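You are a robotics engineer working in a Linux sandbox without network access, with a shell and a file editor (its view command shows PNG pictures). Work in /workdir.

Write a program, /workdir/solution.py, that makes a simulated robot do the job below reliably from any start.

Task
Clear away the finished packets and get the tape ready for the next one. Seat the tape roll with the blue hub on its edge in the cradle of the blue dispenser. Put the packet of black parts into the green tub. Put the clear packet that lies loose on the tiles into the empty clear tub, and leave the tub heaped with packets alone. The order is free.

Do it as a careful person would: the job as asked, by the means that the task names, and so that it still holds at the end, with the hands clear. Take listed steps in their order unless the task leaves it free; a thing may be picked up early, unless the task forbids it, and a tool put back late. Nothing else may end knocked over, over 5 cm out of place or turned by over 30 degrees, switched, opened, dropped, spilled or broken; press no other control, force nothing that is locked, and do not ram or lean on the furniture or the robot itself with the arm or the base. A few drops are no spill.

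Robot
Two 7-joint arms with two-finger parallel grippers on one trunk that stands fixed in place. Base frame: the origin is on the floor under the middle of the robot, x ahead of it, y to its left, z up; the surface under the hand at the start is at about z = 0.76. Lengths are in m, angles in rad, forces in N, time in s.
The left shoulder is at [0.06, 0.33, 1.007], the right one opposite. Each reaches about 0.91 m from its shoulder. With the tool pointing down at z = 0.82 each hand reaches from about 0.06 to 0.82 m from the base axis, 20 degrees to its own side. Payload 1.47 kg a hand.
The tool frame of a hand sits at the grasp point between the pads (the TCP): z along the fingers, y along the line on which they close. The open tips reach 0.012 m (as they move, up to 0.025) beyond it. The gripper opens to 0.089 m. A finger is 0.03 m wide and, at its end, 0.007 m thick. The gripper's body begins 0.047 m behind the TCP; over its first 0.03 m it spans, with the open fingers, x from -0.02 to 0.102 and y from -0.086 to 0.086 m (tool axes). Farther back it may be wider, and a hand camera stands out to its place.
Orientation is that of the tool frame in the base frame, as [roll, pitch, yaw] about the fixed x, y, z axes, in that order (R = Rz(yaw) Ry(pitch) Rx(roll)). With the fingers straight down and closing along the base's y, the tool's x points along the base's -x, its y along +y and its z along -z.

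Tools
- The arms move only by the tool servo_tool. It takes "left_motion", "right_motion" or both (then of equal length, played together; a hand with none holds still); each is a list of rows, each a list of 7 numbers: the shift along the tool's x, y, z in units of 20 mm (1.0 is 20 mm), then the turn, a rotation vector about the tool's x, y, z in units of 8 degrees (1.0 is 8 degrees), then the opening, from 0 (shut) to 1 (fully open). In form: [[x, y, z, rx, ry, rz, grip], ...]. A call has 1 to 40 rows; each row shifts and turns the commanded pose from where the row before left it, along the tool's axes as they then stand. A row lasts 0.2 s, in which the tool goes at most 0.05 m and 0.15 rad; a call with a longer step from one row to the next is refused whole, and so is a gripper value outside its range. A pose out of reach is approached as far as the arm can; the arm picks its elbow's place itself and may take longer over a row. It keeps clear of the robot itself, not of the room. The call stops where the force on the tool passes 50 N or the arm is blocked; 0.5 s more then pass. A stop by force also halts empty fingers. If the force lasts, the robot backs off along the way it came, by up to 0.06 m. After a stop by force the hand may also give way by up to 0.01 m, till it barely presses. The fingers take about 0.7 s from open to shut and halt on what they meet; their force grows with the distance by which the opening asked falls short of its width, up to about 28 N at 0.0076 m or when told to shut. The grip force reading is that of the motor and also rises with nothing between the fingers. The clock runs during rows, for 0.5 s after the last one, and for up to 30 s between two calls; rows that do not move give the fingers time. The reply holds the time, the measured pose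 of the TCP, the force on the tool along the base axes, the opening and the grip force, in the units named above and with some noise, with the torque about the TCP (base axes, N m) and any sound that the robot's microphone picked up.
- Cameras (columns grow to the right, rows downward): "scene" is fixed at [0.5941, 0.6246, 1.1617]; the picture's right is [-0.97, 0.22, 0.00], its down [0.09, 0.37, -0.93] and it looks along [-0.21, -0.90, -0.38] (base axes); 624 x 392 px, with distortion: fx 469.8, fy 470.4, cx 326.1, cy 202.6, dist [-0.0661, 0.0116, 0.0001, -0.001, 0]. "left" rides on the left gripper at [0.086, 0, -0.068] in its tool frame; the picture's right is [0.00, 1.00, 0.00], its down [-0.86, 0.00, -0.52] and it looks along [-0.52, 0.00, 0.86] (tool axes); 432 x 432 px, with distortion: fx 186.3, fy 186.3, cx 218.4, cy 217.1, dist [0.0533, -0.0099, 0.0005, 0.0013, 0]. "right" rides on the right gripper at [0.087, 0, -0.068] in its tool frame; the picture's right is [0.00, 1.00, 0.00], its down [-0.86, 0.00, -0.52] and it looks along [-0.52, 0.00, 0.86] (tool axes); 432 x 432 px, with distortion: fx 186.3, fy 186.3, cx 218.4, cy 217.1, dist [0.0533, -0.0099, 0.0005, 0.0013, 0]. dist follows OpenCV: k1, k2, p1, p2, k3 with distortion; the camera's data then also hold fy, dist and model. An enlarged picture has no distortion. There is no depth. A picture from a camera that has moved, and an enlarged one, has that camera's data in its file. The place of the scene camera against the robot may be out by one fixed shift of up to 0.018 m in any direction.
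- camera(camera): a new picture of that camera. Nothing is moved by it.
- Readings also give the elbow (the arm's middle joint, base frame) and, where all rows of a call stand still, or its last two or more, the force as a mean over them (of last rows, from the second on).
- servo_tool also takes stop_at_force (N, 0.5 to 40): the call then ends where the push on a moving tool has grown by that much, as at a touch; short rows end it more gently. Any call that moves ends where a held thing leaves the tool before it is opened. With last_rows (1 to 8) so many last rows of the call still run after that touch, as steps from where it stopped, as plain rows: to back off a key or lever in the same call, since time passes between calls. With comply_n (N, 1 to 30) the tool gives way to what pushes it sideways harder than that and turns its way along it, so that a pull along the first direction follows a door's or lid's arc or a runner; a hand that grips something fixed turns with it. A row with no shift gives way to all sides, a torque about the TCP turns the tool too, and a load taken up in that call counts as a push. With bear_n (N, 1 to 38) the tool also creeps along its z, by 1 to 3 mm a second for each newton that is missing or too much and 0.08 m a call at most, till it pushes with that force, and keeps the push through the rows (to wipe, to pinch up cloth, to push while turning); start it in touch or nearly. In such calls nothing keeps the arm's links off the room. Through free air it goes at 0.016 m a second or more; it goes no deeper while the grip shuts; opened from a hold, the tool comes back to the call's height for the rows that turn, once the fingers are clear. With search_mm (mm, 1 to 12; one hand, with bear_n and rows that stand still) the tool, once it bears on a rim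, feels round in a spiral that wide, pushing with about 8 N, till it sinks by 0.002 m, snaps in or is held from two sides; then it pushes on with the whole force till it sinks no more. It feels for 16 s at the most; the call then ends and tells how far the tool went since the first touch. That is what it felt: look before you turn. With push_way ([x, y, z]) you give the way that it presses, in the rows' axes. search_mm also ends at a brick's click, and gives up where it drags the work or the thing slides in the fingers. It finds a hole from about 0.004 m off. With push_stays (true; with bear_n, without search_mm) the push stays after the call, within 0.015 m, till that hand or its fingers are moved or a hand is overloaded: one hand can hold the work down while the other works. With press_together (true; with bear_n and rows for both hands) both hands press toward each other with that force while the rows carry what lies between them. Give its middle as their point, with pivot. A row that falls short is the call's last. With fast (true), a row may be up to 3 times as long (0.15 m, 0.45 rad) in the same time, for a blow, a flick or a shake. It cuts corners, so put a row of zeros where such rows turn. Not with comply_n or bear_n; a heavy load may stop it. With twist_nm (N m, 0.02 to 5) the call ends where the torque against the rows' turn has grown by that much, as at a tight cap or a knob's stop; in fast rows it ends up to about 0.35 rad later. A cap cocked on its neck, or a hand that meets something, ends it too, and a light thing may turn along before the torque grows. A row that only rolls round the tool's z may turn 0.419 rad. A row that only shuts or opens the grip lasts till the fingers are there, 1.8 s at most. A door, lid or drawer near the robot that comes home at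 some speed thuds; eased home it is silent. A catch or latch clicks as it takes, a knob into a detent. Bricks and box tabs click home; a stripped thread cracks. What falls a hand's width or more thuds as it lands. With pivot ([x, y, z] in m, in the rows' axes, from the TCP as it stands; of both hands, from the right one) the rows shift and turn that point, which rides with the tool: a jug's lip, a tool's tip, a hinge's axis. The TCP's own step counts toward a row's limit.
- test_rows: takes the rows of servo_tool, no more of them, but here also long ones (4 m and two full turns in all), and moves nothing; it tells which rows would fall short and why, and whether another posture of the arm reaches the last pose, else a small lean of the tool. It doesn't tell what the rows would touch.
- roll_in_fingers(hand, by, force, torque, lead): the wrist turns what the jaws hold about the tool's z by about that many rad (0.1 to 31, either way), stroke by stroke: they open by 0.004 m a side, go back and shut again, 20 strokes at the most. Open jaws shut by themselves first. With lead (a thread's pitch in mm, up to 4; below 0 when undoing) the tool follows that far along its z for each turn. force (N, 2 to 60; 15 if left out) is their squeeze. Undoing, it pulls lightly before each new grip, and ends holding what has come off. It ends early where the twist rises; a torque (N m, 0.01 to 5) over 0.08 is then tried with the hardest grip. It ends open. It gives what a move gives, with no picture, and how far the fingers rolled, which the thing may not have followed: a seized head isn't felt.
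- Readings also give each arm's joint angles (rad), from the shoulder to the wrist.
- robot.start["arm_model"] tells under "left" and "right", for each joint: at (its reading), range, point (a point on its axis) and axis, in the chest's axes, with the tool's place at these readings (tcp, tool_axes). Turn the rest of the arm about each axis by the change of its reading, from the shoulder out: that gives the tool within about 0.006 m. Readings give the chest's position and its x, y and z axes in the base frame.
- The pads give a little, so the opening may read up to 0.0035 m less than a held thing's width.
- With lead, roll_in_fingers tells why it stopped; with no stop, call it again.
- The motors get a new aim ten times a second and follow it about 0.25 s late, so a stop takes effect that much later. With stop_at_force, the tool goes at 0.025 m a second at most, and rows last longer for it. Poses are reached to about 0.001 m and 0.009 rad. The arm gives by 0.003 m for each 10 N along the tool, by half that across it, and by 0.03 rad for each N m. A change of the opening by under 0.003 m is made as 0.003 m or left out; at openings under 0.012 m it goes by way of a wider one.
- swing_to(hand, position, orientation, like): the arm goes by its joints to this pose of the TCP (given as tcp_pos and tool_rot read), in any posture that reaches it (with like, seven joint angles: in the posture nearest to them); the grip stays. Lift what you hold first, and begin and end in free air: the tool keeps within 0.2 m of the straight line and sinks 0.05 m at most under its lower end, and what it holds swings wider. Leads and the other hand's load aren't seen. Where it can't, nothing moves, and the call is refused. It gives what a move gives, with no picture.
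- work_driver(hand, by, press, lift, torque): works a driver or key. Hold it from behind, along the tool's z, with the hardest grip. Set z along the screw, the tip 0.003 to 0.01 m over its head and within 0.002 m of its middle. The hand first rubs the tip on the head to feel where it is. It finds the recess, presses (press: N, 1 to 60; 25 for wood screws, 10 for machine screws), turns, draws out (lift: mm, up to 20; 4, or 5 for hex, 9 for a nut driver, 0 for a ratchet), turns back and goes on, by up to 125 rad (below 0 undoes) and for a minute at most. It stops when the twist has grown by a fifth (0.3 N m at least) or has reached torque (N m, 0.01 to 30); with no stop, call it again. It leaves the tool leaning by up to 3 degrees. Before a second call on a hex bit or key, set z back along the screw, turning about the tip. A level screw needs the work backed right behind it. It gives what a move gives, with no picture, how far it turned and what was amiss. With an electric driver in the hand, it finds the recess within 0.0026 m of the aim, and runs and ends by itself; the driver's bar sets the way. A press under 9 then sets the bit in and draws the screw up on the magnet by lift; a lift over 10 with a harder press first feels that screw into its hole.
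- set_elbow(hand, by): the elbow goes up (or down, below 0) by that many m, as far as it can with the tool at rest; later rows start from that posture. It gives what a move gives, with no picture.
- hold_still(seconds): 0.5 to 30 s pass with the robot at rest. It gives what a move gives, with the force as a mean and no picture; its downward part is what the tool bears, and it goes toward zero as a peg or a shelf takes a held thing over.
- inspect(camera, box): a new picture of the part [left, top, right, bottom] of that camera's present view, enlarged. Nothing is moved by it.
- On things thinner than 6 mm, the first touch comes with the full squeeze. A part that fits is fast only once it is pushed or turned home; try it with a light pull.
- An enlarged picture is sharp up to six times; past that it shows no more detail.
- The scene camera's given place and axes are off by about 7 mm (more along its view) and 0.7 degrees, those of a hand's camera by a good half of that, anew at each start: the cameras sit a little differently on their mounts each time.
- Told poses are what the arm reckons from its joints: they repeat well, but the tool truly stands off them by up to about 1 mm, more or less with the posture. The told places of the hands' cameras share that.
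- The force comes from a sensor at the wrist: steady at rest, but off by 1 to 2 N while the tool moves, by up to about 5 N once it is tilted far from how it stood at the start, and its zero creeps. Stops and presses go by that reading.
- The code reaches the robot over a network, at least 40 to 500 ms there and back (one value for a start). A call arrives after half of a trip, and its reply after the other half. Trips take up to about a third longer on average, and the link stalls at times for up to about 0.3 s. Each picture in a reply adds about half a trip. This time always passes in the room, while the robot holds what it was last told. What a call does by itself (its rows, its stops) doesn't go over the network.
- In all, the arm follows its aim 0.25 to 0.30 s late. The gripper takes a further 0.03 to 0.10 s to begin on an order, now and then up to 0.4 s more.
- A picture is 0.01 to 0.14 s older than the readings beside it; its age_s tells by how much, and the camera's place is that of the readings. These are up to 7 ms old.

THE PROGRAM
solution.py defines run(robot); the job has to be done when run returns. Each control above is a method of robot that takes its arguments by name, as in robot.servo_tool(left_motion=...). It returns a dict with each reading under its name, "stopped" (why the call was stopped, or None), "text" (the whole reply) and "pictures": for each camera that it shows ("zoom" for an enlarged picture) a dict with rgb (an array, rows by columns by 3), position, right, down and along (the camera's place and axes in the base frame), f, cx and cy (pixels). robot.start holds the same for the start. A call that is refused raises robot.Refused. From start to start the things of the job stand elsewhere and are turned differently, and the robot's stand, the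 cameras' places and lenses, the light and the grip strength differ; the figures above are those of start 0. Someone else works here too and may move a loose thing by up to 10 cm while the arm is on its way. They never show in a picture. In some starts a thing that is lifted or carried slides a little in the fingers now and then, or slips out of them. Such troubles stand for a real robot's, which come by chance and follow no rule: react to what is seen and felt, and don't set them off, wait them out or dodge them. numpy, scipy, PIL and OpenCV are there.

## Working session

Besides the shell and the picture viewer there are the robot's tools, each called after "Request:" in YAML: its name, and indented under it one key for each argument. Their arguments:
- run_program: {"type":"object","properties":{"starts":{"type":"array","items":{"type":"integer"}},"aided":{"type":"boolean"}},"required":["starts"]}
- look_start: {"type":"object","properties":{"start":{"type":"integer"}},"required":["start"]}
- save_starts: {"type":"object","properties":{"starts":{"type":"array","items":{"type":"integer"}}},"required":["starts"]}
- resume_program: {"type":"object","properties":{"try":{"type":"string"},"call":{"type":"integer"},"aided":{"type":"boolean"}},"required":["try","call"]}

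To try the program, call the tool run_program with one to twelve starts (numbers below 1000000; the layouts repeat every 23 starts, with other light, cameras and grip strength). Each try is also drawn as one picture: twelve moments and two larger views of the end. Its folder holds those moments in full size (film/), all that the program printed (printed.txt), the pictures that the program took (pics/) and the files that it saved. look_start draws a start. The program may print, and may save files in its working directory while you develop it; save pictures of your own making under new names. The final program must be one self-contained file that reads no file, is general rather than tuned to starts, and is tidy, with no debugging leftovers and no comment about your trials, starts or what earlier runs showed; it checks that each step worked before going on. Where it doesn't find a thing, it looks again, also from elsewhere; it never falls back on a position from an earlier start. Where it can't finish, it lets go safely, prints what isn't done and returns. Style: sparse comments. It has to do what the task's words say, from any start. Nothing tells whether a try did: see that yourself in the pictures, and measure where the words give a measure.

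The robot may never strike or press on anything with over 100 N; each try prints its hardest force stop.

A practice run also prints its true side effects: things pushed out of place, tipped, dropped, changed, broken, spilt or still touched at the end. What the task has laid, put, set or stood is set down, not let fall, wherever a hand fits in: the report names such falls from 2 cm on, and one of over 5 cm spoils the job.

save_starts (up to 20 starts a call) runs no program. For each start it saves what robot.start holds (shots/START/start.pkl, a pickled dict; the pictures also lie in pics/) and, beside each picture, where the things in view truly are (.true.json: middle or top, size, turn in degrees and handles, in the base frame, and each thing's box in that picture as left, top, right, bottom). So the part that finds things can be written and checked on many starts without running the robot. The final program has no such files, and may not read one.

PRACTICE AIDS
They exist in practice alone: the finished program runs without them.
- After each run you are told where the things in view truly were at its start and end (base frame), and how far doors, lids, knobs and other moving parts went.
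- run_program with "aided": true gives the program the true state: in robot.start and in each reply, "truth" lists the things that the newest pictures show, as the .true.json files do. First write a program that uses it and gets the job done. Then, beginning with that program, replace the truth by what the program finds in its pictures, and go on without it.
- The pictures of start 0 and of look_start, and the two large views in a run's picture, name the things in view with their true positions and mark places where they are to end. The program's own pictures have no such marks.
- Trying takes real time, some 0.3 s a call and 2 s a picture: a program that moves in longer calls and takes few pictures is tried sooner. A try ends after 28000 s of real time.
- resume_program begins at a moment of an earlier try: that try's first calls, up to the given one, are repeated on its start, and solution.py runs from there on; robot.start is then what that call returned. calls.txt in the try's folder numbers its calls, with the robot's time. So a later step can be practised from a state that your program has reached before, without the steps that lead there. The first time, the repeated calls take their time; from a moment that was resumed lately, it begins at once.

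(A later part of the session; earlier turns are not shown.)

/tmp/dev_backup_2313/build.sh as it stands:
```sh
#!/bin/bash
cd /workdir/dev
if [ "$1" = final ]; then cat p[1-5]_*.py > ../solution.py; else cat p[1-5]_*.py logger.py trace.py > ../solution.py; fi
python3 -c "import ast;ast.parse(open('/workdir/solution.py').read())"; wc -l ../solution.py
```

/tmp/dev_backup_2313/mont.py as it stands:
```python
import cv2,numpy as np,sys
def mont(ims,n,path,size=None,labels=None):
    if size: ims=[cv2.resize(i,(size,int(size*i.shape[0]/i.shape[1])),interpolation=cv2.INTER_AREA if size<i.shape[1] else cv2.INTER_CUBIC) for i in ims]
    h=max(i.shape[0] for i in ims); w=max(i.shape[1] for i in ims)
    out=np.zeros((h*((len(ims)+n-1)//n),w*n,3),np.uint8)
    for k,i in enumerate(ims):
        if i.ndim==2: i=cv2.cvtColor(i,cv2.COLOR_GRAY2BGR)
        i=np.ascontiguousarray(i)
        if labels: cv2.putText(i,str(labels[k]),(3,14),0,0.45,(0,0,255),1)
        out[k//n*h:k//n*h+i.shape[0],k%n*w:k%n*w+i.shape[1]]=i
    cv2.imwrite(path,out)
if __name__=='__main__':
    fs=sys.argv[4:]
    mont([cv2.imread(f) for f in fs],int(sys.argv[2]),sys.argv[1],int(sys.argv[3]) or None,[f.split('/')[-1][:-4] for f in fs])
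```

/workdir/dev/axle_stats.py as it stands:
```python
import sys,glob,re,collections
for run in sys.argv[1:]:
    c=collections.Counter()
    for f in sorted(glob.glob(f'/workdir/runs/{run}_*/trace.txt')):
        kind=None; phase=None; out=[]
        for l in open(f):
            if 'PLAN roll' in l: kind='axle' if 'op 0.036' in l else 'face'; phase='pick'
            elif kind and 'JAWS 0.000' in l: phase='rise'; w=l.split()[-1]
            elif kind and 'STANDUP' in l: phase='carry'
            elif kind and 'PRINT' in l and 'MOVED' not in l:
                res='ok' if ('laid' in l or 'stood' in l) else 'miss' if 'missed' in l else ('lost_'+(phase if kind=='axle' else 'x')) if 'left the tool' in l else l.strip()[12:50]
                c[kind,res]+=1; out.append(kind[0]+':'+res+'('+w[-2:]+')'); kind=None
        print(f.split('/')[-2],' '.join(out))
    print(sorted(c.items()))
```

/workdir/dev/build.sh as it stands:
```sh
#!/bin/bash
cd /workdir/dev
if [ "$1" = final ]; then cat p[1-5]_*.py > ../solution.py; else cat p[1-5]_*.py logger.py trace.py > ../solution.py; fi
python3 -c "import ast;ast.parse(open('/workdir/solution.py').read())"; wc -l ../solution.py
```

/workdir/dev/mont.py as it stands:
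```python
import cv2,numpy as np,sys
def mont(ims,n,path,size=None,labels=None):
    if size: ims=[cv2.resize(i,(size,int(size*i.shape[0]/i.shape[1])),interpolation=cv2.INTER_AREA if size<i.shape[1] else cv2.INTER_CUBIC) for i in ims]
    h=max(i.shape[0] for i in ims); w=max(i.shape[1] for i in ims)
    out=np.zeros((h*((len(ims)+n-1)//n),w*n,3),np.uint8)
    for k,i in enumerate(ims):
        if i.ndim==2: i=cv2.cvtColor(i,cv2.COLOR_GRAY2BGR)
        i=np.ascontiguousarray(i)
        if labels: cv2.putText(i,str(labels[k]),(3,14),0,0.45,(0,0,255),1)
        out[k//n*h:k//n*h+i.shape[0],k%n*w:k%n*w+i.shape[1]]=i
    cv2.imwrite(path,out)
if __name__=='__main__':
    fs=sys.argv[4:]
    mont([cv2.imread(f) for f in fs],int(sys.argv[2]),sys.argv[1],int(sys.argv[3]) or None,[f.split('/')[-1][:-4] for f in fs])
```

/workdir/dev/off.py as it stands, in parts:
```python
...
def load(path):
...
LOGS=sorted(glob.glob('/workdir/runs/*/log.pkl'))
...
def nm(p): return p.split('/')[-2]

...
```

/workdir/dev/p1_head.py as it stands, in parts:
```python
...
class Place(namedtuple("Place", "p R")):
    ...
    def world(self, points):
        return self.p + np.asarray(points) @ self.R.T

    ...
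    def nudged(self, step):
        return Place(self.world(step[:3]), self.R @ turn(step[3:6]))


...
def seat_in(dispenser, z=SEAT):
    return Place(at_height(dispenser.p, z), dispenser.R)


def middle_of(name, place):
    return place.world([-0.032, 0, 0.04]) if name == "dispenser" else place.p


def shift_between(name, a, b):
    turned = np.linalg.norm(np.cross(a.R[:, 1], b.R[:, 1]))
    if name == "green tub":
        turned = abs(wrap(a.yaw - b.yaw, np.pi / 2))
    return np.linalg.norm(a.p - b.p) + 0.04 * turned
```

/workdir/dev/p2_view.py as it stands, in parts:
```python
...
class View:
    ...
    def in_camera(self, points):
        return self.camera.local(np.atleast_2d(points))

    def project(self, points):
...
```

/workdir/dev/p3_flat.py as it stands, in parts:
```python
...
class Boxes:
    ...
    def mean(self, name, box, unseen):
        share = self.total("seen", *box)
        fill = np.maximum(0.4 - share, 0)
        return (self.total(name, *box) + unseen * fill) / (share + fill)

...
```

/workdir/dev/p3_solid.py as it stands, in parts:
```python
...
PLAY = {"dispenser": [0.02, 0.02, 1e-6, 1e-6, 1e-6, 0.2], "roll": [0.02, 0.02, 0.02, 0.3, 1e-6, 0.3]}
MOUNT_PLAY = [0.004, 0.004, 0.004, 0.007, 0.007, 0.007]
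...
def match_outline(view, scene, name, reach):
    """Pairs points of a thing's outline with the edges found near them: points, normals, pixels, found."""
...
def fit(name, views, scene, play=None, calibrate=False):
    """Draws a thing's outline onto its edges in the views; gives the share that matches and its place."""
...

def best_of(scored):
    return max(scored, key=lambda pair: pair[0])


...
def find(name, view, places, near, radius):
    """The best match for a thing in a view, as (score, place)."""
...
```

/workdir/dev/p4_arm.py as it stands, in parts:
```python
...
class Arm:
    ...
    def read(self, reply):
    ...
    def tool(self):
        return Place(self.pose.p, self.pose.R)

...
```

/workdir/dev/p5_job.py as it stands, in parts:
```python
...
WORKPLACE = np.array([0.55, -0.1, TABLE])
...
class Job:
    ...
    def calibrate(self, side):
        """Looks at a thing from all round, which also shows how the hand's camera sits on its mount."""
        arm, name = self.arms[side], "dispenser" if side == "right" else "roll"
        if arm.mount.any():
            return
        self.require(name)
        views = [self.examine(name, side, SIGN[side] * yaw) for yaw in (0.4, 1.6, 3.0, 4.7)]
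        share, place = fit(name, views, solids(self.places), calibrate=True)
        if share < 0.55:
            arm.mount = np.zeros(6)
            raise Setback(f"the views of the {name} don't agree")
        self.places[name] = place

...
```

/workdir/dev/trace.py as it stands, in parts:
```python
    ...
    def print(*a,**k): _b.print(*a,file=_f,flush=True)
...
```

Request:
run_program:
  starts: [221,223,224,227,228,229,230,231,232,233]
  aided: true

```text
start 221: the program ran to its end; ended at 381 s after 218 calls; force stops 0; side effects: none; picture: runs/025_start221/film.png
truly, at the start (base frame, m): tape roll middle [0.63, -0.055, 0.806], turned -151.0 degrees; tape dispenser cradle top [0.73, -0.12, 0.772], turned -90.0 degrees; sleeve packet middle [0.425, -0.185, 0.774], turned 0.0 degrees; green tub middle [0.375, 0.203, 0.787], turned 101.0 degrees; clear tab packet middle [0.594, 0.033, 0.769], turned 1.0 degrees; clear five-packet tub middle [0.631, 0.177, 0.775], turned -57.0 degrees; blue tape dispenser middle [0.73, -0.152, 0.798], turned -90.0 degrees
truly, at the end (base frame, m): tape roll middle [0.55, -0.349, 0.806], turned 174.0 degrees; tape dispenser cradle top [0.73, -0.12, 0.772], turned -90.0 degrees; sleeve packet middle [0.425, -0.185, 0.774], turned 0.0 degrees; green tub middle [0.375, 0.203, 0.787], turned 101.0 degrees; clear tab packet middle [0.594, 0.033, 0.769], turned 1.0 degrees; clear five-packet tub middle [0.631, 0.177, 0.775], turned -57.0 degrees; tape strip middle [0.73, -0.202, 0.836], turned -90.0 degrees; carton flap middle [0.838, -0.509, 0.762], turned to -0.1 degrees (shut 0.0, open 80.0); blue tape dispenser middle [0.73, -0.152, 0.798], turned -90.0 degrees
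truly, parts that move: carton flap turns from 0 (shut) to 80 (open) degrees: -0.1 at the start, -0.1 to -0.1 on the way, -0.1 at the end
 60.6 MOVED roll [ 0.587 -0.398  0.802] [ 0.581 -0.356  0.787] at see roll
 61.9 laid
 91.0 setback stopped in row 6 (right hand): the held thing left the tool; the commanded pose is now the measured one
124.1 setback stopped in row 3 (right hand): the held thing left the tool; the commanded pose is now the measured one
169.8 stood
188.5 setback stopped in row 11 (right hand): the held thing left the tool; the commanded pose is now the measured one
247.3 setback stopped in row 1 (right hand): the held thing left the tool; the commanded pose is now the measured one
291.1 MOVED roll [ 0.474 -0.445  0.802] [ 0.502 -0.479  0.781] at see roll
292.3 laid
328.1 setback stopped in row 15 (right hand): the held thing left the tool; the commanded pose is now the measured one
380.5 stood
380.5 Done: both packets are in their tubs and the roll is seated.
380.5 END cpu 19

start 223: the program ran to its end; ended at 409 s after 214 calls; force stops 0; side effects: none; picture: runs/025_start223/film.png
truly, at the start (base frame, m): tape roll middle [0.64, -0.256, 0.806], turned 173.0 degrees; tape dispenser cradle top [0.73, -0.12, 0.772], turned -90.0 degrees; sleeve packet middle [0.512, -0.267, 0.774], turned 155.0 degrees; green tub middle [0.367, 0.067, 0.787], turned 68.0 degrees; clear tab packet middle [0.622, 0.031, 0.769], turned -101.0 degrees; clear five-packet tub middle [0.601, 0.23, 0.775], turned 11.0 degrees
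truly, at the end (base frame, m): tape roll middle [0.545, -0.415, 0.781], turned -139.0 degrees; tape dispenser cradle top [0.73, -0.12, 0.772], turned -90.0 degrees; sleeve packet middle [0.512, -0.267, 0.774], turned 155.0 degrees; green tub middle [0.367, 0.067, 0.787], turned 68.0 degrees; clear tab packet middle [0.622, 0.031, 0.769], turned -101.0 degrees; clear five-packet tub middle [0.601, 0.23, 0.775], turned 11.0 degrees; carton flap middle [0.838, -0.509, 0.762], turned to -0.1 degrees (shut 0.0, open 80.0); tape strip middle [0.73, -0.202, 0.836], turned -90.0 degrees
truly, parts that move: carton flap turns from 0 (shut) to 80 (open) degrees: -0.1 at the start, -0.1 to -0.1 on the way, -0.1 at the end
 63.0 MOVED roll [ 0.532 -0.495  0.802] [ 0.54  -0.453  0.782] at see roll
 64.3 laid
117.1 stood
147.9 MOVED roll [ 0.449 -0.687  0.801] [ 0.449 -0.65   0.781] at see roll
150.1 laid
200.2 stood
228.0 MOVED roll [ 0.406 -0.474  0.801] [ 0.378 -0.498  0.781] at see roll
230.1 laid
285.6 setback stopped in row 6 (right hand): the held thing left the tool; the commanded pose is now the measured one
340.9 stood
369.1 MOVED roll [ 0.408 -0.505  0.801] [ 0.391 -0.544  0.781] at see roll
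370.5 laid
406.4 setback stopped in row 14 (right hand): the held thing left the tool; the commanded pose is now the measured one
409.3 Done: both packets are in their tubs and the roll is seated.
409.3 END cpu 17

start 224: the program ran to its end; ended at 381 s after 220 calls; force stops 0; side effects: none; picture: runs/025_start224/film.png
truly, at the start (base frame, m): tape roll middle [0.664, -0.062, 0.806], turned -12.0 degrees; tape dispenser cradle top [0.73, -0.17, 0.772], turned -90.0 degrees; sleeve packet middle [0.526, -0.349, 0.774], turned -179.0 degrees; green tub middle [0.366, 0.142, 0.787], turned 99.0 degrees; clear tab packet middle [0.548, -0.038, 0.769], turned -106.0 degrees; clear five-packet tub middle [0.579, 0.178, 0.775], turned 101.0 degrees
truly, at the end (base frame, m): tape roll middle [0.42, -0.179, 0.781], turned 21.0 degrees; tape dispenser cradle top [0.73, -0.17, 0.772], turned -90.0 degrees; sleeve packet middle [0.526, -0.349, 0.774], turned -179.0 degrees; green tub middle [0.366, 0.142, 0.787], turned 99.0 degrees; clear tab packet middle [0.548, -0.038, 0.769], turned -106.0 degrees; clear five-packet tub middle [0.579, 0.178, 0.775], turned 101.0 degrees; tape strip middle [0.73, -0.252, 0.836], turned -90.0 degrees; blue tape dispenser middle [0.73, -0.202, 0.798], turned -90.0 degrees
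truly, parts that move: carton flap turns from 0 (shut) to 80 (open) degrees: -0.1 at the start, -0.1 to -0.1 on the way, -0.1 at the end
 55.6 MOVED roll [ 0.383 -0.166  0.802] [ 0.398 -0.125  0.781] at see roll
 56.9 laid
100.8 stood
136.0 MOVED roll [ 0.552 -0.726  0.802] [ 0.593 -0.708  0.781] at see roll
137.2 laid
185.6 stood
212.8 MOVED roll [ 0.385 -0.497  0.801] [ 0.42  -0.48   0.781] at see roll
214.0 laid
276.6 stood
306.0 MOVED roll [ 0.375 -0.171  0.802] [ 0.332 -0.18   0.781] at see roll
307.1 laid
354.1 stood
380.1 MOVED roll [ 0.386 -0.198  0.802] [ 0.422 -0.18   0.781] at see roll
381.3 laid
381.3 Done: both packets are in their tubs and the roll is seated.
381.3 END cpu 16

start 227: the program ran to its end; ended at 385 s after 210 calls; force stops 0; side effects: none; picture: runs/025_start227/film.png
truly, at the start (base frame, m): tape roll middle [0.555, -0.185, 0.806], turned 157.0 degrees; tape dispenser cradle top [0.73, -0.12, 0.772], turned -90.0 degrees; sleeve packet middle [0.405, -0.293, 0.774], turned 141.0 degrees; green tub middle [0.353, 0.2, 0.787], turned -173.0 degrees; clear tab packet middle [0.664, 0.035, 0.769], turned 143.0 degrees; clear five-packet tub middle [0.616, 0.231, 0.775], turned -113.0 degrees
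truly, at the end (base frame, m): tape roll middle [0.495, -0.468, 0.806], turned 158.0 degrees; tape dispenser cradle top [0.73, -0.12, 0.772], turned -90.0 degrees; sleeve packet middle [0.405, -0.293, 0.774], turned 141.0 degrees; green tub middle [0.353, 0.2, 0.787], turned -173.0 degrees; clear tab packet middle [0.664, 0.035, 0.769], turned 143.0 degrees; clear five-packet tub middle [0.616, 0.231, 0.775], turned -113.0 degrees; carton flap middle [0.838, -0.509, 0.762], turned to -0.1 degrees (shut 0.0, open 80.0)
truly, parts that move: carton flap turns from 0 (shut) to 80 (open) degrees: -0.1 at the start, -0.1 to -0.1 on the way, -0.1 at the end
 52.0 setback stopped in row 24 (right hand): the held thing left the tool; the commanded pose is now the measured one
113.9 stood
131.8 setback stopped in row 4 (right hand): the held thing left the tool; the commanded pose is now the measured one
133.5 MOVED roll [ 0.546 -0.564  0.806] [ 0.528 -0.641  0.781] at see roll
197.1 stood
212.7 setback stopped in row 5 (right hand): the held thing left the tool; the commanded pose is now the measured one
254.2 setback stopped in row 19 (right hand): the held thing left the tool; the commanded pose is now the measured one
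306.1 stood
334.0 MOVED roll [ 0.525 -0.441  0.801] [ 0.483 -0.446  0.781] at see roll
335.3 laid
384.5 stood
384.5 Done: both packets are in their tubs and the roll is seated.
384.5 END cpu 17

start 228: the program ran to its end; ended at 382 s after 206 calls; force stops 0; side effects: none; picture: runs/025_start228/film.png
truly, at the start (base frame, m): tape roll middle [0.607, -0.31, 0.806], turned -171.0 degrees; tape dispenser cradle top [0.73, -0.17, 0.772], turned -90.0 degrees; sleeve packet middle [0.436, -0.224, 0.774], turned -3.0 degrees; green tub middle [0.354, 0.144, 0.787], turned 112.0 degrees; clear tab packet middle [0.618, -0.108, 0.769], turned 104.0 degrees; clear five-packet tub middle [0.528, 0.128, 0.775], turned 4.0 degrees; tape strip middle [0.73, -0.252, 0.836], turned -90.0 degrees; brown tab packet middle [0.787, 0.165, 0.795], turned -83.0 degrees
truly, at the end (base frame, m): tape roll middle [0.523, -0.438, 0.806], turned 163.0 degrees; tape dispenser cradle top [0.73, -0.17, 0.772], turned -90.0 degrees; sleeve packet middle [0.436, -0.224, 0.774], turned -3.0 degrees; green tub middle [0.354, 0.144, 0.787], turned 112.0 degrees; clear tab packet middle [0.618, -0.108, 0.769], turned 104.0 degrees; clear five-packet tub middle [0.528, 0.128, 0.775], turned 4.0 degrees; tape strip middle [0.73, -0.252, 0.836], turned -90.0 degrees; carton flap middle [0.838, -0.559, 0.762], turned to -0.1 degrees (shut 0.0, open 80.0); blue tape dispenser middle [0.73, -0.202, 0.798], turned -90.0 degrees
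truly, parts that move: carton flap turns from 0 (shut) to 80 (open) degrees: -0.1 at the start, -0.1 to -0.1 on the way, -0.1 at the end
 51.6 setback stopped in row 4 (right hand): the held thing left the tool; the commanded pose is now the measured one
 98.3 MOVED roll [ 0.496 -0.444  0.802] [ 0.466 -0.472  0.782] at see roll
 99.7 laid
133.2 setback stopped in row 4 (right hand): the held thing left the tool; the commanded pose is now the measured one
186.3 stood
203.9 setback stopped in row 6 (right hand): the held thing left the tool; the commanded pose is now the measured one
251.9 MOVED roll [ 0.435 -0.502  0.802] [ 0.395 -0.515  0.781] at see roll
253.4 laid
276.0 MOVED roll [ 0.392 -0.512  0.781] [ 0.349 -0.482  0.781] at see roll
310.4 stood
327.6 setback stopped in row 6 (right hand): the held thing left the tool; the commanded pose is now the measured one
381.7 stood
381.7 Done: both packets are in their tubs and the roll is seated.
381.7 END cpu 17

start 229: the program ran to its end; ended at 33 s after 28 calls; force stops 0; side effects: none; picture: runs/025_start229/film.png
truly, at the start (base frame, m): tape roll middle [0.546, -0.139, 0.806], turned 31.0 degrees; tape dispenser cradle top [0.68, -0.12, 0.772], turned -90.0 degrees; sleeve packet middle [0.399, -0.157, 0.774], turned -17.0 degrees; green tub middle [0.336, 0.145, 0.787], turned -125.0 degrees; clear tab packet middle [0.562, -0.025, 0.769], turned 14.0 degrees; clear five-packet tub middle [0.597, 0.169, 0.775], turned -22.0 degrees; brown tab packet middle [0.737, 0.215, 0.795], turned -83.0 degrees; tape strip middle [0.68, -0.202, 0.836], turned -90.0 degrees; brown tab packet middle [0.745, 0.223, 0.77], turned 91.0 degrees; brown tab packet middle [0.756, 0.222, 0.782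], turned -87.0 degrees; blue tape dispenser middle [0.68, -0.152, 0.798], turned -90.0 degrees
truly, at the end (base frame, m): tape roll middle [0.546, -0.139, 0.806], turned 31.0 degrees; tape dispenser cradle top [0.68, -0.12, 0.772], turned -90.0 degrees; sleeve packet middle [0.399, -0.157, 0.774], turned -17.0 degrees; green tub middle [0.336, 0.145, 0.787], turned -125.0 degrees; clear tab packet middle [0.562, -0.025, 0.769], turned 14.0 degrees; clear five-packet tub middle [0.597, 0.169, 0.775], turned -22.0 degrees; tape strip middle [0.68, -0.202, 0.836], turned -90.0 degrees; blue tape dispenser middle [0.68, -0.152, 0.798], turned -90.0 degrees; half-packed bag middle [0.924, -0.167, 0.912], its own corners [[0.981, -0.218, 0.911], [0.985, -0.119, 0.914], [0.87, -0.115, 0.911], [0.867, -0.215, 0.912]], 100% lying open; white work box middle [0.968, -0.184, 0.835], turned -94.0 degrees; steel disc middle [0.916, -0.011, 0.761], turned -90.0 degrees; small plastic bag middle [0.907, 0.069, 0.761], its own corners [[0.947, 0.127, 0.762], [0.886, 0.137, 0.761], [0.867, 0.013, 0.76], [0.929, 0.004, 0.76]], 100% lying open; brown tab packet middle [0.737, 0.215, 0.795], turned -83.0 degrees; brown tab packet middle [0.756, 0.222, 0.782], turned -87.0 degrees; brown tab packet middle [0.745, 0.223, 0.77], turned 91.0 degrees; clear eight-packet tub middle [0.798, 0.224, 0.775], turned -89.0 degrees
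truly, parts that move: carton flap turns from 0 (shut) to 80 (open) degrees: -0.1 at the start, -0.1 to -0.1 on the way, -0.1 at the end
 32.9 Traceback (most recent call last):
  File "solution.py", line 1346, in run
    try: _plain_run(R)
         ~~~~~~~~~~^^^
  File "solution.py", line 1254, in run
    undone = Job(robot).work()
  File "solution.py", line 1352, in _work
    self.survey(LEAST); self.calibrate("right")
                        ~~~~~~~~~~~~~~^^^^^^^^^
  File "solution.py", line 1317, in w
    r=f(self,*a,**k)
  File "solution.py", line 1029, in calibrate
    views = [self.examine(name, side, SIGN[side] * yaw) for yaw in (0.4, 1.6, 3.0, 4.7)]
             ~~~~~~~~~~~~^^^^^^^^^^^^^^^^^^^^^^^^^^^^^^
  File "solution.py", line 1004, in examine
    raise Setback(f"the {name} doesn't stay put")
<run_path>.Setback: the dispenser doesn't stay put

 32.9 END cpu 6

start 230: the program ran to its end; ended at 461 s after 213 calls; force stops 0; side effects: none; picture: runs/025_start230/film.png
truly, at the start (base frame, m): tape roll middle [0.599, -0.315, 0.806], turned 24.0 degrees; tape dispenser cradle top [0.73, -0.22, 0.772], turned -90.0 degrees; sleeve packet middle [0.364, -0.437, 0.774], turned -164.0 degrees; green tub middle [0.465, 0.08, 0.787], turned -76.0 degrees; clear tab packet middle [0.554, -0.092, 0.769], turned -134.0 degrees; clear five-packet tub middle [0.658, 0.125, 0.775], turned -90.0 degrees; tape strip middle [0.73, -0.302, 0.836], turned -90.0 degrees; blue tape dispenser middle [0.73, -0.252, 0.798], turned -90.0 degrees
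truly, at the end (base frame, m): tape roll middle [0.527, -0.349, 0.806], turned -24.0 degrees; tape dispenser cradle top [0.73, -0.22, 0.772], turned -90.0 degrees; sleeve packet middle [0.364, -0.437, 0.774], turned -164.0 degrees; green tub middle [0.465, 0.08, 0.787], turned -76.0 degrees; clear tab packet middle [0.554, -0.092, 0.769], turned -134.0 degrees; clear five-packet tub middle [0.658, 0.125, 0.775], turned -90.0 degrees; tape strip middle [0.73, -0.302, 0.836], turned -90.0 degrees; blue tape dispenser middle [0.73, -0.252, 0.798], turned -90.0 degrees; carton flap middle [0.838, -0.609, 0.762], turned to -0.1 degrees (shut 0.0, open 80.0)
truly, parts that move: carton flap turns from 0 (shut) to 80 (open) degrees: -0.1 at the start, -0.1 to -0.1 on the way, -0.1 at the end
 69.1 MOVED roll [ 0.531 -0.375  0.802] [ 0.536 -0.34   0.781] at see roll
 70.7 laid
129.1 stood
166.3 laid
218.9 MOVED roll [ 0.595 -0.441  0.802] [ 0.633 -0.44   0.781] at see roll
220.5 laid
278.6 stood
309.7 MOVED roll [ 0.589 -0.465  0.802] [ 0.581 -0.431  0.781] at see roll
311.4 laid
369.0 stood
401.9 MOVED roll [ 0.555 -0.348  0.802] [ 0.513 -0.338  0.781] at see roll
403.5 laid
461.2 stood
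461.2 Done: both packets are in their tubs and the roll is seated.
461.2 END cpu 17

start 231: the program ran to its end; ended at 368 s after 215 calls; force stops 0; side effects: none; picture: runs/025_start231/film.png
truly, at the start (base frame, m): tape roll middle [0.614, -0.183, 0.806], turned 38.0 degrees; tape dispenser cradle top [0.73, -0.12, 0.772], turned -90.0 degrees; sleeve packet middle [0.392, -0.147, 0.774], turned 8.0 degrees; green tub middle [0.382, 0.1, 0.787], turned -141.0 degrees; clear tab packet middle [0.638, -0.038, 0.769], turned 71.0 degrees; clear five-packet tub middle [0.612, 0.202, 0.775], turned 7.0 degrees
truly, at the end (base frame, m): tape roll middle [0.524, -0.316, 0.781], turned 45.0 degrees; tape dispenser cradle top [0.73, -0.12, 0.772], turned -90.0 degrees; sleeve packet middle [0.392, -0.147, 0.774], turned 8.0 degrees; green tub middle [0.382, 0.1, 0.787], turned -141.0 degrees; clear tab packet middle [0.638, -0.038, 0.769], turned 71.0 degrees; clear five-packet tub middle [0.612, 0.202, 0.775], turned 7.0 degrees; blue tape dispenser middle [0.73, -0.152, 0.798], turned -90.0 degrees; carton flap middle [0.838, -0.509, 0.762], turned to -0.1 degrees (shut 0.0, open 80.0)
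truly, parts that move: carton flap turns from 0 (shut) to 80 (open) degrees: -0.1 at the start, -0.1 to -0.1 on the way, -0.1 at the end
 50.2 setback stopped in row 20 (right hand): the held thing left the tool; the commanded pose is now the measured one
 99.4 stood
131.7 laid
160.1 setback stopped in row 5 (right hand): the held thing left the tool; the commanded pose is now the measured one
234.1 MOVED roll [ 0.47  -0.465  0.802] [ 0.479 -0.425  0.781] at see roll
235.5 laid
262.4 setback stopped in row 4 (right hand): the held thing left the tool; the commanded pose is now the measured one
313.2 stood
330.6 setback stopped in row 8 (right hand): the held thing left the tool; the commanded pose is now the measured one
364.9 setback stopped in row 5 (right hand): the held thing left the tool; the commanded pose is now the measured one
367.7 Done: both packets are in their tubs and the roll is seated.
367.7 END cpu 18

start 232: the program ran to its end; ended at 350 s after 204 calls; force stops 0; side effects: none; picture: runs/025_start232/film.png
truly, at the start (base frame, m): tape roll middle [0.509, -0.278, 0.806], turned -109.0 degrees; tape dispenser cradle top [0.68, -0.17, 0.772], turned -90.0 degrees; sleeve packet middle [0.317, -0.351, 0.774], turned 50.0 degrees; green tub middle [0.326, 0.14, 0.787], turned -154.0 degrees; clear tab packet middle [0.497, -0.035, 0.769], turned -62.0 degrees; clear five-packet tub middle [0.581, 0.129, 0.775], turned 102.0 degrees; tape strip middle [0.68, -0.252, 0.836], turned -90.0 degrees; blue tape dispenser middle [0.68, -0.202, 0.798], turned -90.0 degrees
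truly, at the end (base frame, m): tape roll middle [0.505, -0.408, 0.781], turned 93.0 degrees; tape dispenser cradle top [0.68, -0.17, 0.772], turned -90.0 degrees; sleeve packet middle [0.317, -0.351, 0.774], turned 50.0 degrees; green tub middle [0.326, 0.14, 0.787], turned -154.0 degrees; clear tab packet middle [0.497, -0.035, 0.769], turned -62.0 degrees; clear five-packet tub middle [0.581, 0.129, 0.775], turned 102.0 degrees; tape strip middle [0.68, -0.252, 0.836], turned -90.0 degrees; blue tape dispenser middle [0.68, -0.202, 0.798], turned -90.0 degrees; carton flap middle [0.788, -0.559, 0.762], turned to -0.1 degrees (shut 0.0, open 80.0)
truly, parts that move: carton flap turns from 0 (shut) to 80 (open) degrees: -0.1 at the start, -0.1 to -0.1 on the way, -0.1 at the end
 57.5 MOVED roll [ 0.527 -0.505  0.802] [ 0.495 -0.532  0.781] at see roll
 58.8 laid
105.7 stood
132.6 MOVED roll [ 0.439 -0.684  0.801] [ 0.426 -0.724  0.781] at see roll
133.8 laid
180.5 stood
205.9 MOVED roll [ 0.566 -0.406  0.802] [ 0.602 -0.376  0.781] at see roll
207.2 laid
251.8 stood
276.3 MOVED roll [ 0.593 -0.475  0.801] [ 0.603 -0.504  0.781] at see roll
277.5 laid
323.6 stood
349.1 MOVED roll [ 0.527 -0.433  0.801] [ 0.505 -0.408  0.781] at see roll
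350.4 laid
350.4 Done: both packets are in their tubs and the roll is seated.
350.4 END cpu 16

start 233: the program ran to its end; ended at 349 s after 199 calls; force stops 0; side effects: none; picture: runs/025_start233/film.png
truly, at the start (base frame, m): tape roll middle [0.642, -0.273, 0.806], turned -94.0 degrees; tape dispenser cradle top [0.73, -0.12, 0.772], turned -90.0 degrees; sleeve packet middle [0.381, -0.049, 0.774], turned 138.0 degrees; green tub middle [0.459, 0.193, 0.787], turned 17.0 degrees; clear tab packet middle [0.605, 0.009, 0.769], turned -76.0 degrees; clear five-packet tub middle [0.658, 0.225, 0.775], turned -90.0 degrees
truly, at the end (base frame, m): tape roll middle [0.499, -0.391, 0.781], turned -125.0 degrees; tape dispenser cradle top [0.73, -0.12, 0.772], turned -90.0 degrees; sleeve packet middle [0.381, -0.049, 0.774], turned 138.0 degrees; green tub middle [0.459, 0.193, 0.787], turned 17.0 degrees; clear tab packet middle [0.605, 0.009, 0.769], turned -76.0 degrees; clear five-packet tub middle [0.658, 0.225, 0.775], turned -90.0 degrees; tape strip middle [0.73, -0.202, 0.836], turned -90.0 degrees; blue tape dispenser middle [0.73, -0.152, 0.798], turned -90.0 degrees
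truly, parts that move: carton flap turns from 0 (shut) to 80 (open) degrees: -0.1 at the start, -0.1 to -0.1 on the way, -0.1 at the end
 49.1 setback stopped in row 5 (right hand): the held thing left the tool; the commanded pose is now the measured one
 94.0 MOVED roll [ 0.471 -0.404  0.802] [ 0.478 -0.372  0.781] at see roll
 95.3 laid
140.1 stood
168.4 MOVED roll [ 0.505 -0.349  0.801] [ 0.542 -0.338  0.781] at see roll
169.8 laid
218.2 stood
245.2 MOVED roll [ 0.524 -0.26   0.801] [ 0.489 -0.262  0.781] at see roll
246.4 laid
297.6 stood
313.1 setback stopped in row 5 (right hand): the held thing left the tool; the commanded pose is now the measured one
339.4 MOVED roll [ 0.532 -0.328  0.781] [ 0.524 -0.343  0.782] at see roll
344.1 MOVED roll [ 0.524 -0.343  0.782] [ 0.499 -0.391  0.781] at see roll
345.6 setback the fingers missed the roll
349.2 Done: both packets are in their tubs and the roll is seated.
349.2 END cpu 17
```

```bash
cd /workdir/dev && ./build.sh final; python3 axle_stats.py 025; cd ../runs; grep -h SHORT 025_*/trace.txt | cut -c1-170 | head -20; grep -v joints 025_start229/trace.txt | head -40 | cut -c1-170
```

```text
1258 ../solution.py
025_start221 f:ok(48) a:lost_rise(67) a:lost_carry(67) a:ok(73) f:lost_x(48) a:lost_carry(73) f:ok(48) a:lost_carry(67) a:ok(67)
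025_start223 f:ok(48) a:ok(68) f:ok(48) a:ok(68) f:ok(48) a:lost_rise(71) a:ok(71) f:ok(48) a:lost_carry(71)
025_start224 f:ok(52) a:ok(72) f:ok(48) a:ok(72) f:ok(48) a:ok(68) f:ok(48) a:ok(72) f:ok(48)
025_start227 f:lost_x(52) a:ok(72) f:lost_x(48) a:ok(72) f:lost_x(52) a:lost_carry(72) a:ok(67) f:ok(48) a:ok(67)
025_start228 f:lost_x(52) f:ok(49) a:lost_carry(72) a:ok(72) f:lost_x(49) f:ok(52) a:ok(72) f:lost_x(49) a:ok(72)
025_start229 
025_start230 f:ok(52) a:ok(72) f:ok(48) f:ok(48) a:ok(68) f:ok(48) a:ok(68) f:ok(48) a:ok(68)
025_start231 f:lost_x(48) a:ok(72) f:ok(48) f:lost_x(53) f:ok(48) a:lost_rise(72) a:ok(72) f:lost_x(53) a:lost_rise(72)
025_start232 f:ok(49) a:ok(72) f:ok(52) a:ok(67) f:ok(52) a:ok(67) f:ok(49) a:ok(72) f:ok(49)
025_start233 f:lost_x(48) f:ok(48) a:ok(72) f:ok(48) a:ok(68) f:ok(48) a:ok(68) f:lost_x(52) a:miss(00)
[(('axle', 'lost_carry'), 6), (('axle', 'lost_rise'), 4), (('axle', 'miss'), 1), (('axle', 'ok'), 29), (('face', 'lost_x'), 12), (('face', 'ok'), 29)]
 14.1  SHORT right [ 0.725 -0.166  0.96 ] yaw -0.10 [0. 0.] e 0.004 a 0.01 [0.227, 0.899, 0.024, 0.719, -0.016, 1.517, -2.798]
 72.1  SHORT right [ 0.575 -0.316  0.96 ] yaw -3.00 [0. 0.] e 0.003 a 0.00 [0.065, 0.162, -0.035, 1.864, 0.007, 1.114, -0.113]
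279.3  SHORT right [ 0.506 -0.431  0.96 ] yaw -0.54 [0. 0.] e 0.003 a 0.00 [-0.326, -0.031, 0.108, 2.101, 0.007, 1.073, -2.824]
  2.6  SWING right [ 0.299 -0.58   1.08 ] yaw -1.54 [-0.613, -0.454, -0.15, 2.147, -0.068, 1.443, -2.335]
  2.6  EDGE right 0.238 disp-.45: 0.230
  4.0  SWING left [0.45  0.119 1.11 ] yaw 0.10 [0.478, -0.11, 0.014, 1.752, 0.003, 1.499, -2.55]
  6.5  SWING left [0.3  0.58 1.08] yaw 1.55 [-0.613, -0.452, -0.15, 2.145, -0.066, 1.445, -2.335]
  6.5  EDGE left 0.238 disp-.45: 0.230
  8.6  SWING right [ 0.45  -0.249  1.11 ] yaw -0.10 [0.204, -0.258, -0.002, 1.901, 0.0, 1.503, -2.836]
  8.6   find dispenser l z1.11 #3 0.85 [ 0.684 -0.119  0.76 ] -270 err [ 1.5 -4.2 -0. ] 0 
  8.6   find dispenser r z1.11 #3 0.69 [ 0.678 -0.118  0.76 ] -270 err [ 2.1  1.9 -0. ] 0 
 11.5   find dispenser r z0.96 #4 0.61 [ 0.684 -0.122  0.76 ] -270 err [-2.3 -4.2 -0. ] 0 
 11.5   find roll l z1.11 #4 0.52 [ 0.673 -0.13   0.804] 78 err [113.8 -57.5  -1.9] 47 [-0.733  0.155  0.662]
 11.5   find roll r z1.11 #4 0.79 [ 0.555 -0.137  0.79 ] 31 err [  8.2  -3.  -15.8] -0 [ 0.511 -0.859  0.032]
 13.9   find roll r z0.96 #5 0.92 [ 0.552 -0.138  0.796] 31 err [  5.6  -2.1 -10.1] -0 [ 0.514 -0.858  0.001]
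 13.9   find green tub l z1.11 #5 0.77 [0.341 0.143 0.76 ] 55 err [-1.3  4.9  0. ] -0 
 13.9   find green tub r z1.11 #5 0.47 [0.334 0.128 0.76 ] 58 err [15.4  8.   0. ] 3 
 13.9   find clear tub l z1.11 #5 0.88 [0.599 0.169 0.76 ] 70 err [ 0.7 -2.3  0. ] 2 
 13.9   find clear tub r z1.11 #5 0.72 [0.593 0.151 0.76 ] 72 err [-18.3  -3.4   0. ] 4 
 13.9   find black packet l z1.11 #5 1.02 [ 0.401 -0.152  0.76 ] 72 err [ 5.7 -0.6  0. ] -1 
 13.9   find black packet r z1.11 #5 1.02 [ 0.402 -0.158  0.76 ] 70 err [ 0.  -3.4  0. ] -3 
 13.9   find clear packet l z1.11 #5 0.47 [ 0.562 -0.022  0.76 ] 12 err [0.4 2.8 0. ] -2 
 13.9   find clear packet r z1.11 #5 0.63 [ 0.559 -0.026  0.76 ] 12 err [-3.2 -0.6  0. ] -2 
 17.6   find dispenser r z0.96 #6 0.60 [ 0.684 -0.123  0.76 ] -270 err [-3. -4. -0.] 0 
 20.5   find dispenser r z0.96 #7 0.84 [ 0.681 -0.126  0.76 ] 89 err [-5.7 -0.9 -0. ] -1 
 23.9   find dispenser r z0.96 #8 0.57 [ 0.675 -0.123  0.76 ] 90 err [-3.5  5.1 -0. ] -0 
 27.5   find dispenser r z0.96 #9 0.66 [ 0.678 -0.202  0.76 ] -90 err [-82.1   1.8  -0. ] 180 
 28.8   find dispenser r z0.96 #10 0.60 [ 0.679 -0.113  0.76 ] -270 err [ 6.7  1.1 -0. ] 0 
 30.1   find dispenser r z0.96 #11 0.70 [ 0.678 -0.202  0.76 ] -90 err [-81.8   1.5  -0. ] 180 
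 31.5   find dispenser r z0.96 #12 0.57 [ 0.679 -0.177  0.76 ] -90 err [-57.2   1.4  -0. ] -180 
 32.9   find dispenser r z0.96 #13 0.69 [ 0.678 -0.202  0.76 ] -90 err [-82.4   1.7  -0. ] 180 
 32.9 PRINT Traceback (most recent call last):
  File "solution.py", line 1346, in run
    try: _plain_run(R)
         ~~~~~~~~~~^^^
  File "solution.py", line 1254, in run
    undone = Job(robot).work()
  File "solution.py", line 1352, in _work
    self.survey(LEAST); self.calibrate("right")
                        ~~~~~~~~~~~~~~^^^^^^^^^
  File "solution.py", line 1317, in w
    r=f(self,*a,**k)
  File "solution.py", line 1029, in calibrate
```

```bash
cd /workdir/dev; cat off.py; cat evalfalse.py; nproc; ls ../runs/*/log.pkl | wc -l; grep -n "play" p*.py
```

```text
import sys,glob,pickle,os,time
sys.path.insert(0,'/workdir/dev')
from mont import mont
src=''.join(open(f).read() for f in sorted(glob.glob('/workdir/dev/p[1-5]_*.py')))+open('/workdir/dev/logger.py').read()+'\nTUB_FOR={k:v for k,v in GOAL_OF.items() if k!="roll"}'
exec(compile(src,'all','exec'),globals())
np.set_printoptions(precision=4,suppress=True,linewidth=200)
class FakeArm:
    def __init__(s): s.mount=np.zeros(6); s.width=0.089; s.front=0.0
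def load(path):
    log=pickle.load(open(path,'rb')); arms={'left':FakeArm(),'right':FakeArm()}; out=[]; T={}
    for e in log:
        a=arms[e['side']]; a.width=e['width']
        a.tool=Place(np.array(e['tcp']),Rotation.from_euler('xyz',e['rot']).as_matrix()); v=View(e['pic'],a)
        if e['truth']: T={**T,**true_places(e['truth'])}
        v.tag=e['tag']; v.T=T; v.side=e['side']; v.truth=e['truth']; v.zoom=v.dist is None or not np.any(v.dist); v.t=e['t']; out.append(v)
    for sd,a in arms.items():
        v=[v for v in out if v.side==sd and not v.zoom][0]; t=tints(v.rgb)[:216]; a.white=np.median(t[t[...,0]>np.median(t[...,0])][:,1])
    return out
LOGS=sorted(glob.glob('/workdir/runs/*/log.pkl'))
def bgr(a): return np.clip(a,0,255).astype(np.uint8)[...,::-1].copy()
def gray(a,lo,hi): return (np.clip((a-lo)/(hi-lo),0,1)*255).astype(np.uint8)
def nm(p): return p.split('/')[-2]

def overlay(v,scene,gain=1.0):
    im=bgr(255*(v.rgb/255)**0.75); r=render(v,scene)
    e=cv2.morphologyEx(r,cv2.MORPH_GRADIENT,np.ones((2,2),np.uint8))>0; im[e]=(0,0,255); return im
import json
class FR:
    def __init__(s,st): s.start=st
def shot(k):
    st=pickle.load(open(f'/workdir/shots/{k}/start.pkl','rb')); T={}
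    for f in glob.glob(f'/workdir/shots/{k}/pics/*.true.json'):
        j=json.load(open(f)); T.update(true_places(j if isinstance(j,list) else j['things']))
    V={s:Arm(FR(st),s).lens for s in SIGN}
    for v in V.values(): v.arm.white=tile_yellowness(v,WORKPLACE) if v.side_ok() else 0
    return V,T
View.side_ok=lambda v: v.from_above(Grid(WORKPLACE,0.25,0.005),TABLE)[1].sum()>50
SHOTS=sorted(int(p.split('/')[-1]) for p in glob.glob('/workdir/shots/*'))
def visible(v,place,name):
    L,W,H=SIZE.get(name,(0.1,0.06,0.05)); pts=place.world([[a*L/2,b*W/2,H] for a in np.linspace(-1,1,5) for b in np.linspace(-1,1,5)])
    return sample(v.unblocked(),v.project(pts)[None],cv2.INTER_NEAREST)[0].astype(float)[((v.project(pts)>0)&(v.project(pts)<432)).all(1)].sum()/25
exec(open('/workdir/dev/off.py').read())
from collections import defaultdict
R=defaultdict(list); mat0=materials
def hide(name,T):
    def m(view,grid,z,scene=()):
        maps,seen=mat0(view,grid,z,scene)
        if maps is None: return maps,seen
        q=abs(T[name].local(grid.points())[:,:2]); gone=(q<np.array(SIZE[name][:2])/2+0.03).all(1).reshape(seen.shape)
        return {k:v*~gone for k,v in maps.items()},seen
    return m
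for p in [p for p in LOGS if nm(p)[:3] in sys.argv[1:]]:
    V=load(p)
    for v in V: v.arm.front=v.T.get('dispenser',V[-1].T['dispenser']).p[0]-.442
    for k,v in enumerate(V):
        if v.zoom or v.width<0.02 or len(v.T)<6: continue
        sv=v.tool.p[2]>1.0
        if sv and abs(v.tool.p[1])>0.5: continue
        for n in LOOKS:
            if sv or v.tag=='see '+n and 'packet' in n:
                globals()['materials']=hide(n,v.T)
                s,pl=spot(n,v,solids(v.T),WORKPLACE if sv else v.T[n].p,0.5 if sv else 0.15)
                if pl: R[n,sv].append((round(s,2),nm(p)[4:],k,pl.p[:2].round(2).tolist()))
for k in R: print(k,len(R[k]),sorted(R[k])[::-1][:7])
2
70
p3_solid.py:135:def fit(name, views, scene, play=None, calibrate=False):
p3_solid.py:139:    sigma = np.array([*(play or PLAY[name]), *(MOUNT_PLAY if calibrate else [])])
```

```bash
cd /workdir/dev && cp p3_solid.py p3_solid.bak && cat > evalfit.py <<'EOF'
exec(open('/workdir/dev/off.py').read())
cv2.setNumThreads(1)
rows=[]
for p in [p for p in LOGS if nm(p)[:3]>='016'][int(sys.argv[2])::int(sys.argv[3])]:
    V=load(p)
    if not V: continue
    T=[v.T for v in V if 'dispenser' in v.T]
    if not T: continue
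    D=T[0]['dispenser']; n=0
    for v in V:
        if v.side!='right' or v.tag!='see dispenser' or v.t>45 or not v.zoom: continue
        n+=1
        if n>5: break
        places={'dispenser':D.nudged([0.003,-0.003,0,0,0,0.02])}
        if 'roll' in v.T: places['roll']=v.T['roll']
        t=time.process_time()
        s,pl=find('dispenser',v,places,middle_of('dispenser',D),0.15); t=time.process_time()-t
        good=fit('dispenser',[v],places)[0]
        bad=max(fit('dispenser',[v],{**places,'dispenser':D.nudged([x,0,0,0,0,np.pi])})[0] for x in (-0.082,-0.064,-0.055))
        rows.append((nm(p),n,s,shift_between('dispenser',pl,D),good,bad,t))
pickle.dump(rows,open(f'/tmp/fit_{sys.argv[1]}_{sys.argv[2]}.pkl','wb'))
EOF
cat > showfit.py <<'EOF'
import sys,glob,pickle,numpy as np
for tag in sys.argv[1:]:
    rows=sum((pickle.load(open(f,'rb')) for f in glob.glob(f'/tmp/fit_{tag}_*.pkl')),[])
    a=np.array([r[2:] for r in rows]); m=a[:,2]-a[:,3]
    print(tag,len(rows),'wrong',(a[:,1]>0.03).sum(),'err med/max',np.median(a[:,1]).round(4),a[a[:,1]<0.03,1].max().round(4),'good pct',np.percentile(a[:,2],[0,2,10,50]).round(2),'bad pct',np.percentile(a[:,3],[50,90,98,100]).round(2),'margin',np.percentile(m,[0,1,3,10,50]).round(2),'t',a[:,4].mean().round(2))
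    for k in np.argsort(m)[:5]: print('  ',rows[k][:2],a[k].round(3))
EOF
(python3 evalfit.py old 0 2 & python3 evalfit.py old 1 2; wait); python3 showfit.py old
```

```text
old 272 wrong 3 err med/max 0.0038 0.0095 good pct [0.5  0.6  0.77 0.92] bad pct [0.54 0.69 0.73 0.77] margin [-0.08 -0.05  0.02  0.2   0.34] t 0.2
   ('025_start229', 5) [0.667 0.088 0.569 0.652 0.209]
   ('025_start233', 5) [0.662 0.087 0.604 0.671 0.204]
   ('025_start229', 2) [0.604 0.005 0.521 0.581 0.196]
   ('021_start201', 5) [0.765 0.085 0.681 0.731 0.183]
   ('025_start229', 1) [0.607 0.005 0.495 0.545 0.207]
```

```bash
cd /workdir/dev && python3 - <<'EOF'
s=open('p3_solid.py').read()
a=s.index('def fit('); b=s.index('def best_of')
new='''def fit(name, views, scene, keep_mount=False):
    """Draws a thing's outline onto its edges in the views; gives the share that matches and its place.

    As long as the camera's mount isn't known, it is fitted too.
    """
    arm, guess = views[0].arm, scene[name]
    mount_before = arm.mount
    sigma = np.array(PLAY[name] + ([] if arm.mount.any() else MOUNT_PLAY))
    x, share = np.zeros(len(sigma)), 0.0

    def placed(x):
        if len(x) > 6:
            arm.mount = (x * sigma)[6:]
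        return guess.nudged(x * sigma)

    def misses(x):
        place = placed(x)
        return np.concatenate([((view.project(place.world(points)) - pixels) * normal).sum(1)
                               * view.in_camera(guess.p)[0, 2] / view.f
                               for view, (points, normal, pixels, _) in matches])

    for reach in (0.012, 0.008, 0.005, 0.003, 0.002, 0.001):
        matches = [(view, match_outline(view, {**scene, name: placed(x)}, name, reach)) for view in views]
        matches = [pair for pair in matches if pair[1] is not None]
        if sum(len(match[0]) for _, match in matches) < 20:
            break
        found = np.concatenate([match[3] for _, match in matches])
        for _ in range(4):
            miss = misses(x)
            J = np.array([misses(x + 0.01 * e) - miss for e in np.eye(len(x))]).T / 0.01
            weight = found / (1 + (miss / (0.3 * reach)) ** 2) ** 2 / 0.001 ** 2
            x = x - np.linalg.solve((J.T * weight) @ J + np.eye(len(x)), (J.T * weight) @ miss + x)
    else:
        share = np.sum(found & (abs(misses(x)) < 0.001)) / max(len(found), 80)
    if not keep_mount:
        arm.mount = mount_before
    return share, guess.nudged(x * sigma)


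'''
open('p3_solid.py','w').write(s[:a]+new+s[b:])
s=open('p5_job.py').read(); open('p5_job.py','w').write(s.replace('calibrate=True','keep_mount=True'))
EOF
(python3 evalfit.py new 0 2 & python3 evalfit.py new 1 2; wait); python3 showfit.py old new
```

```text
old 272 wrong 3 err med/max 0.0038 0.0095 good pct [0.5  0.6  0.77 0.92] bad pct [0.54 0.69 0.73 0.77] margin [-0.08 -0.05  0.02  0.2   0.34] t 0.2
   ('025_start229', 5) [0.667 0.088 0.569 0.652 0.209]
   ('025_start233', 5) [0.662 0.087 0.604 0.671 0.204]
   ('025_start229', 2) [0.604 0.005 0.521 0.581 0.196]
   ('021_start201', 5) [0.765 0.085 0.681 0.731 0.183]
   ('025_start229', 1) [0.607 0.005 0.495 0.545 0.207]
new 272 wrong 0 err med/max 0.0037 0.0089 good pct [0.85 0.86 0.93 0.97] bad pct [0.37 0.44 0.55 0.58] margin [0.38 0.39 0.44 0.51 0.59] t 0.31
   ('025_start221', 5) [0.932 0.003 0.927 0.547 0.336]
   ('023_start223', 5) [0.967 0.006 0.967 0.581 0.356]
   ('023_start221', 5) [0.939 0.003 0.939 0.547 0.34 ]
   ('022_start221', 5) [0.942 0.003 0.937 0.544 0.285]
   ('023_start227', 5) [0.956 0.001 0.951 0.558 0.339]
```

```bash
cd /workdir/dev && cat > evalsurvey.py <<'EOF'
exec(open('/workdir/dev/off.py').read())
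if sys.argv[1]=='old':
    s=open('p3_solid.bak').read(); exec(s[s.index('def fit('):s.index('def best_of')])
cv2.setNumThreads(1)
rows=[]
for p in [p for p in LOGS if nm(p)[:3]>='016'][int(sys.argv[2])::int(sys.argv[3])]:
    V=load(p)
    if not V: continue
    T=[v.T for v in V if 'dispenser' in v.T and 'roll' in v.T]
    if not T: continue
    T=T[0]; D=T['dispenser']; n=0
    for v in V:
        if v.t>25: break
        far=v.tool.p[2]>1.0
        if far and abs(v.tool.p[1])<0.5:
            for name,places in (('dispenser',{}),('roll',{'dispenser':D.nudged([0.003,0.003,0,0,0,0])})):
                s,pl=find(name,v,places,WORKPLACE,0.85 if name=='roll' else 0.5)
                rows.append((nm(p),name+' far '+v.side,s,shift_between(name,pl,T[name]) if pl else 9))
        elif v.tag=='see roll':
            s,pl=find('roll',v,{'dispenser':D.nudged([0.003,0.003,0,0,0,0]),'roll':T['roll'].nudged([.005,.005,0,0,0,0])},T['roll'].p,0.15)
            rows.append((nm(p),'roll near',s,shift_between('roll',pl,T['roll'])))
        elif v.tag=='see dispenser' and v.zoom:
            D2=D.nudged([0.003,0.003,0,0,0,0])
            s,pl=find('roll',v,{'dispenser':D2,'roll':seat_in(D2)},D.p,0.02)
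            if shift_between('roll',pl,T['roll'])>0.03: rows.append((nm(p),'roll false near',s,9))
pickle.dump(rows,open(f'/tmp/sv_{sys.argv[1]}_{sys.argv[2]}.pkl','wb'))
EOF
cat > showsv.py <<'EOF'
import sys,glob,pickle,numpy as np
for tag in sys.argv[1:]:
    rows=sum((pickle.load(open(f,'rb')) for f in glob.glob(f'/tmp/sv_{tag}_*.pkl')),[])
    for k in sorted({r[1] for r in rows}):
        a=np.array([r[2:] for r in rows if r[1]==k]); ok=a[:,1]<0.04
        print(tag,k,len(a),'right',ok.sum(),np.percentile(a[ok,0],[0,10,50]).round(2) if ok.any() else '','err',np.percentile(a[ok,1],[50,100]).round(3) if ok.any() else '','wrong scores',np.sort(a[~ok,0])[::-1][:8].round(2))
EOF
for t in old new; do (python3 evalsurvey.py $t 0 2 & python3 evalsurvey.py $t 1 2; wait); done; python3 showsv.py old new
```

```text
old dispenser far left 56 right 48 [0.53 0.64 0.86] err [0.005 0.02 ] wrong scores [0.32 0.3  0.28 0.25 0.25 0.24 0.19 0.  ]
old dispenser far right 55 right 55 [0.44 0.71 0.9 ] err [0.005 0.019] wrong scores []
old roll false near 128 right 0  err  wrong scores [0.29 0.29 0.28 0.27 0.27 0.25 0.24 0.24]
old roll far left 56 right 27 [0.14 0.68 0.81] err [0.013 0.039] wrong scores [0.91 0.88 0.88 0.85 0.85 0.83 0.81 0.72]
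old roll far right 55 right 48 [0.62 0.7  0.82] err [0.011 0.031] wrong scores [0.59 0.58 0.58 0.56 0.55 0.51 0.49]
old roll near 63 right 63 [0.79 0.86 0.93] err [0.005 0.012] wrong scores []
new dispenser far left 56 right 48 [0.52 0.6  0.74] err [0.007 0.018] wrong scores [0.2  0.17 0.17 0.13 0.13 0.11 0.11 0.  ]
new dispenser far right 55 right 55 [0.58 0.64 0.75] err [0.006 0.011] wrong scores []
new roll false near 128 right 0  err  wrong scores [0.28 0.28 0.23 0.22 0.22 0.21 0.2  0.19]
new roll far left 56 right 31 [0.15 0.46 0.56] err [0.012 0.04 ] wrong scores [0.65 0.64 0.49 0.47 0.46 0.4  0.39 0.37]
new roll far right 55 right 47 [0.4  0.47 0.58] err [0.01  0.023] wrong scores [0.51 0.5  0.49 0.48 0.45 0.44 0.41 0.34]
new roll near 63 right 63 [0.75 0.83 0.91] err [0.005 0.012] wrong scores []
```

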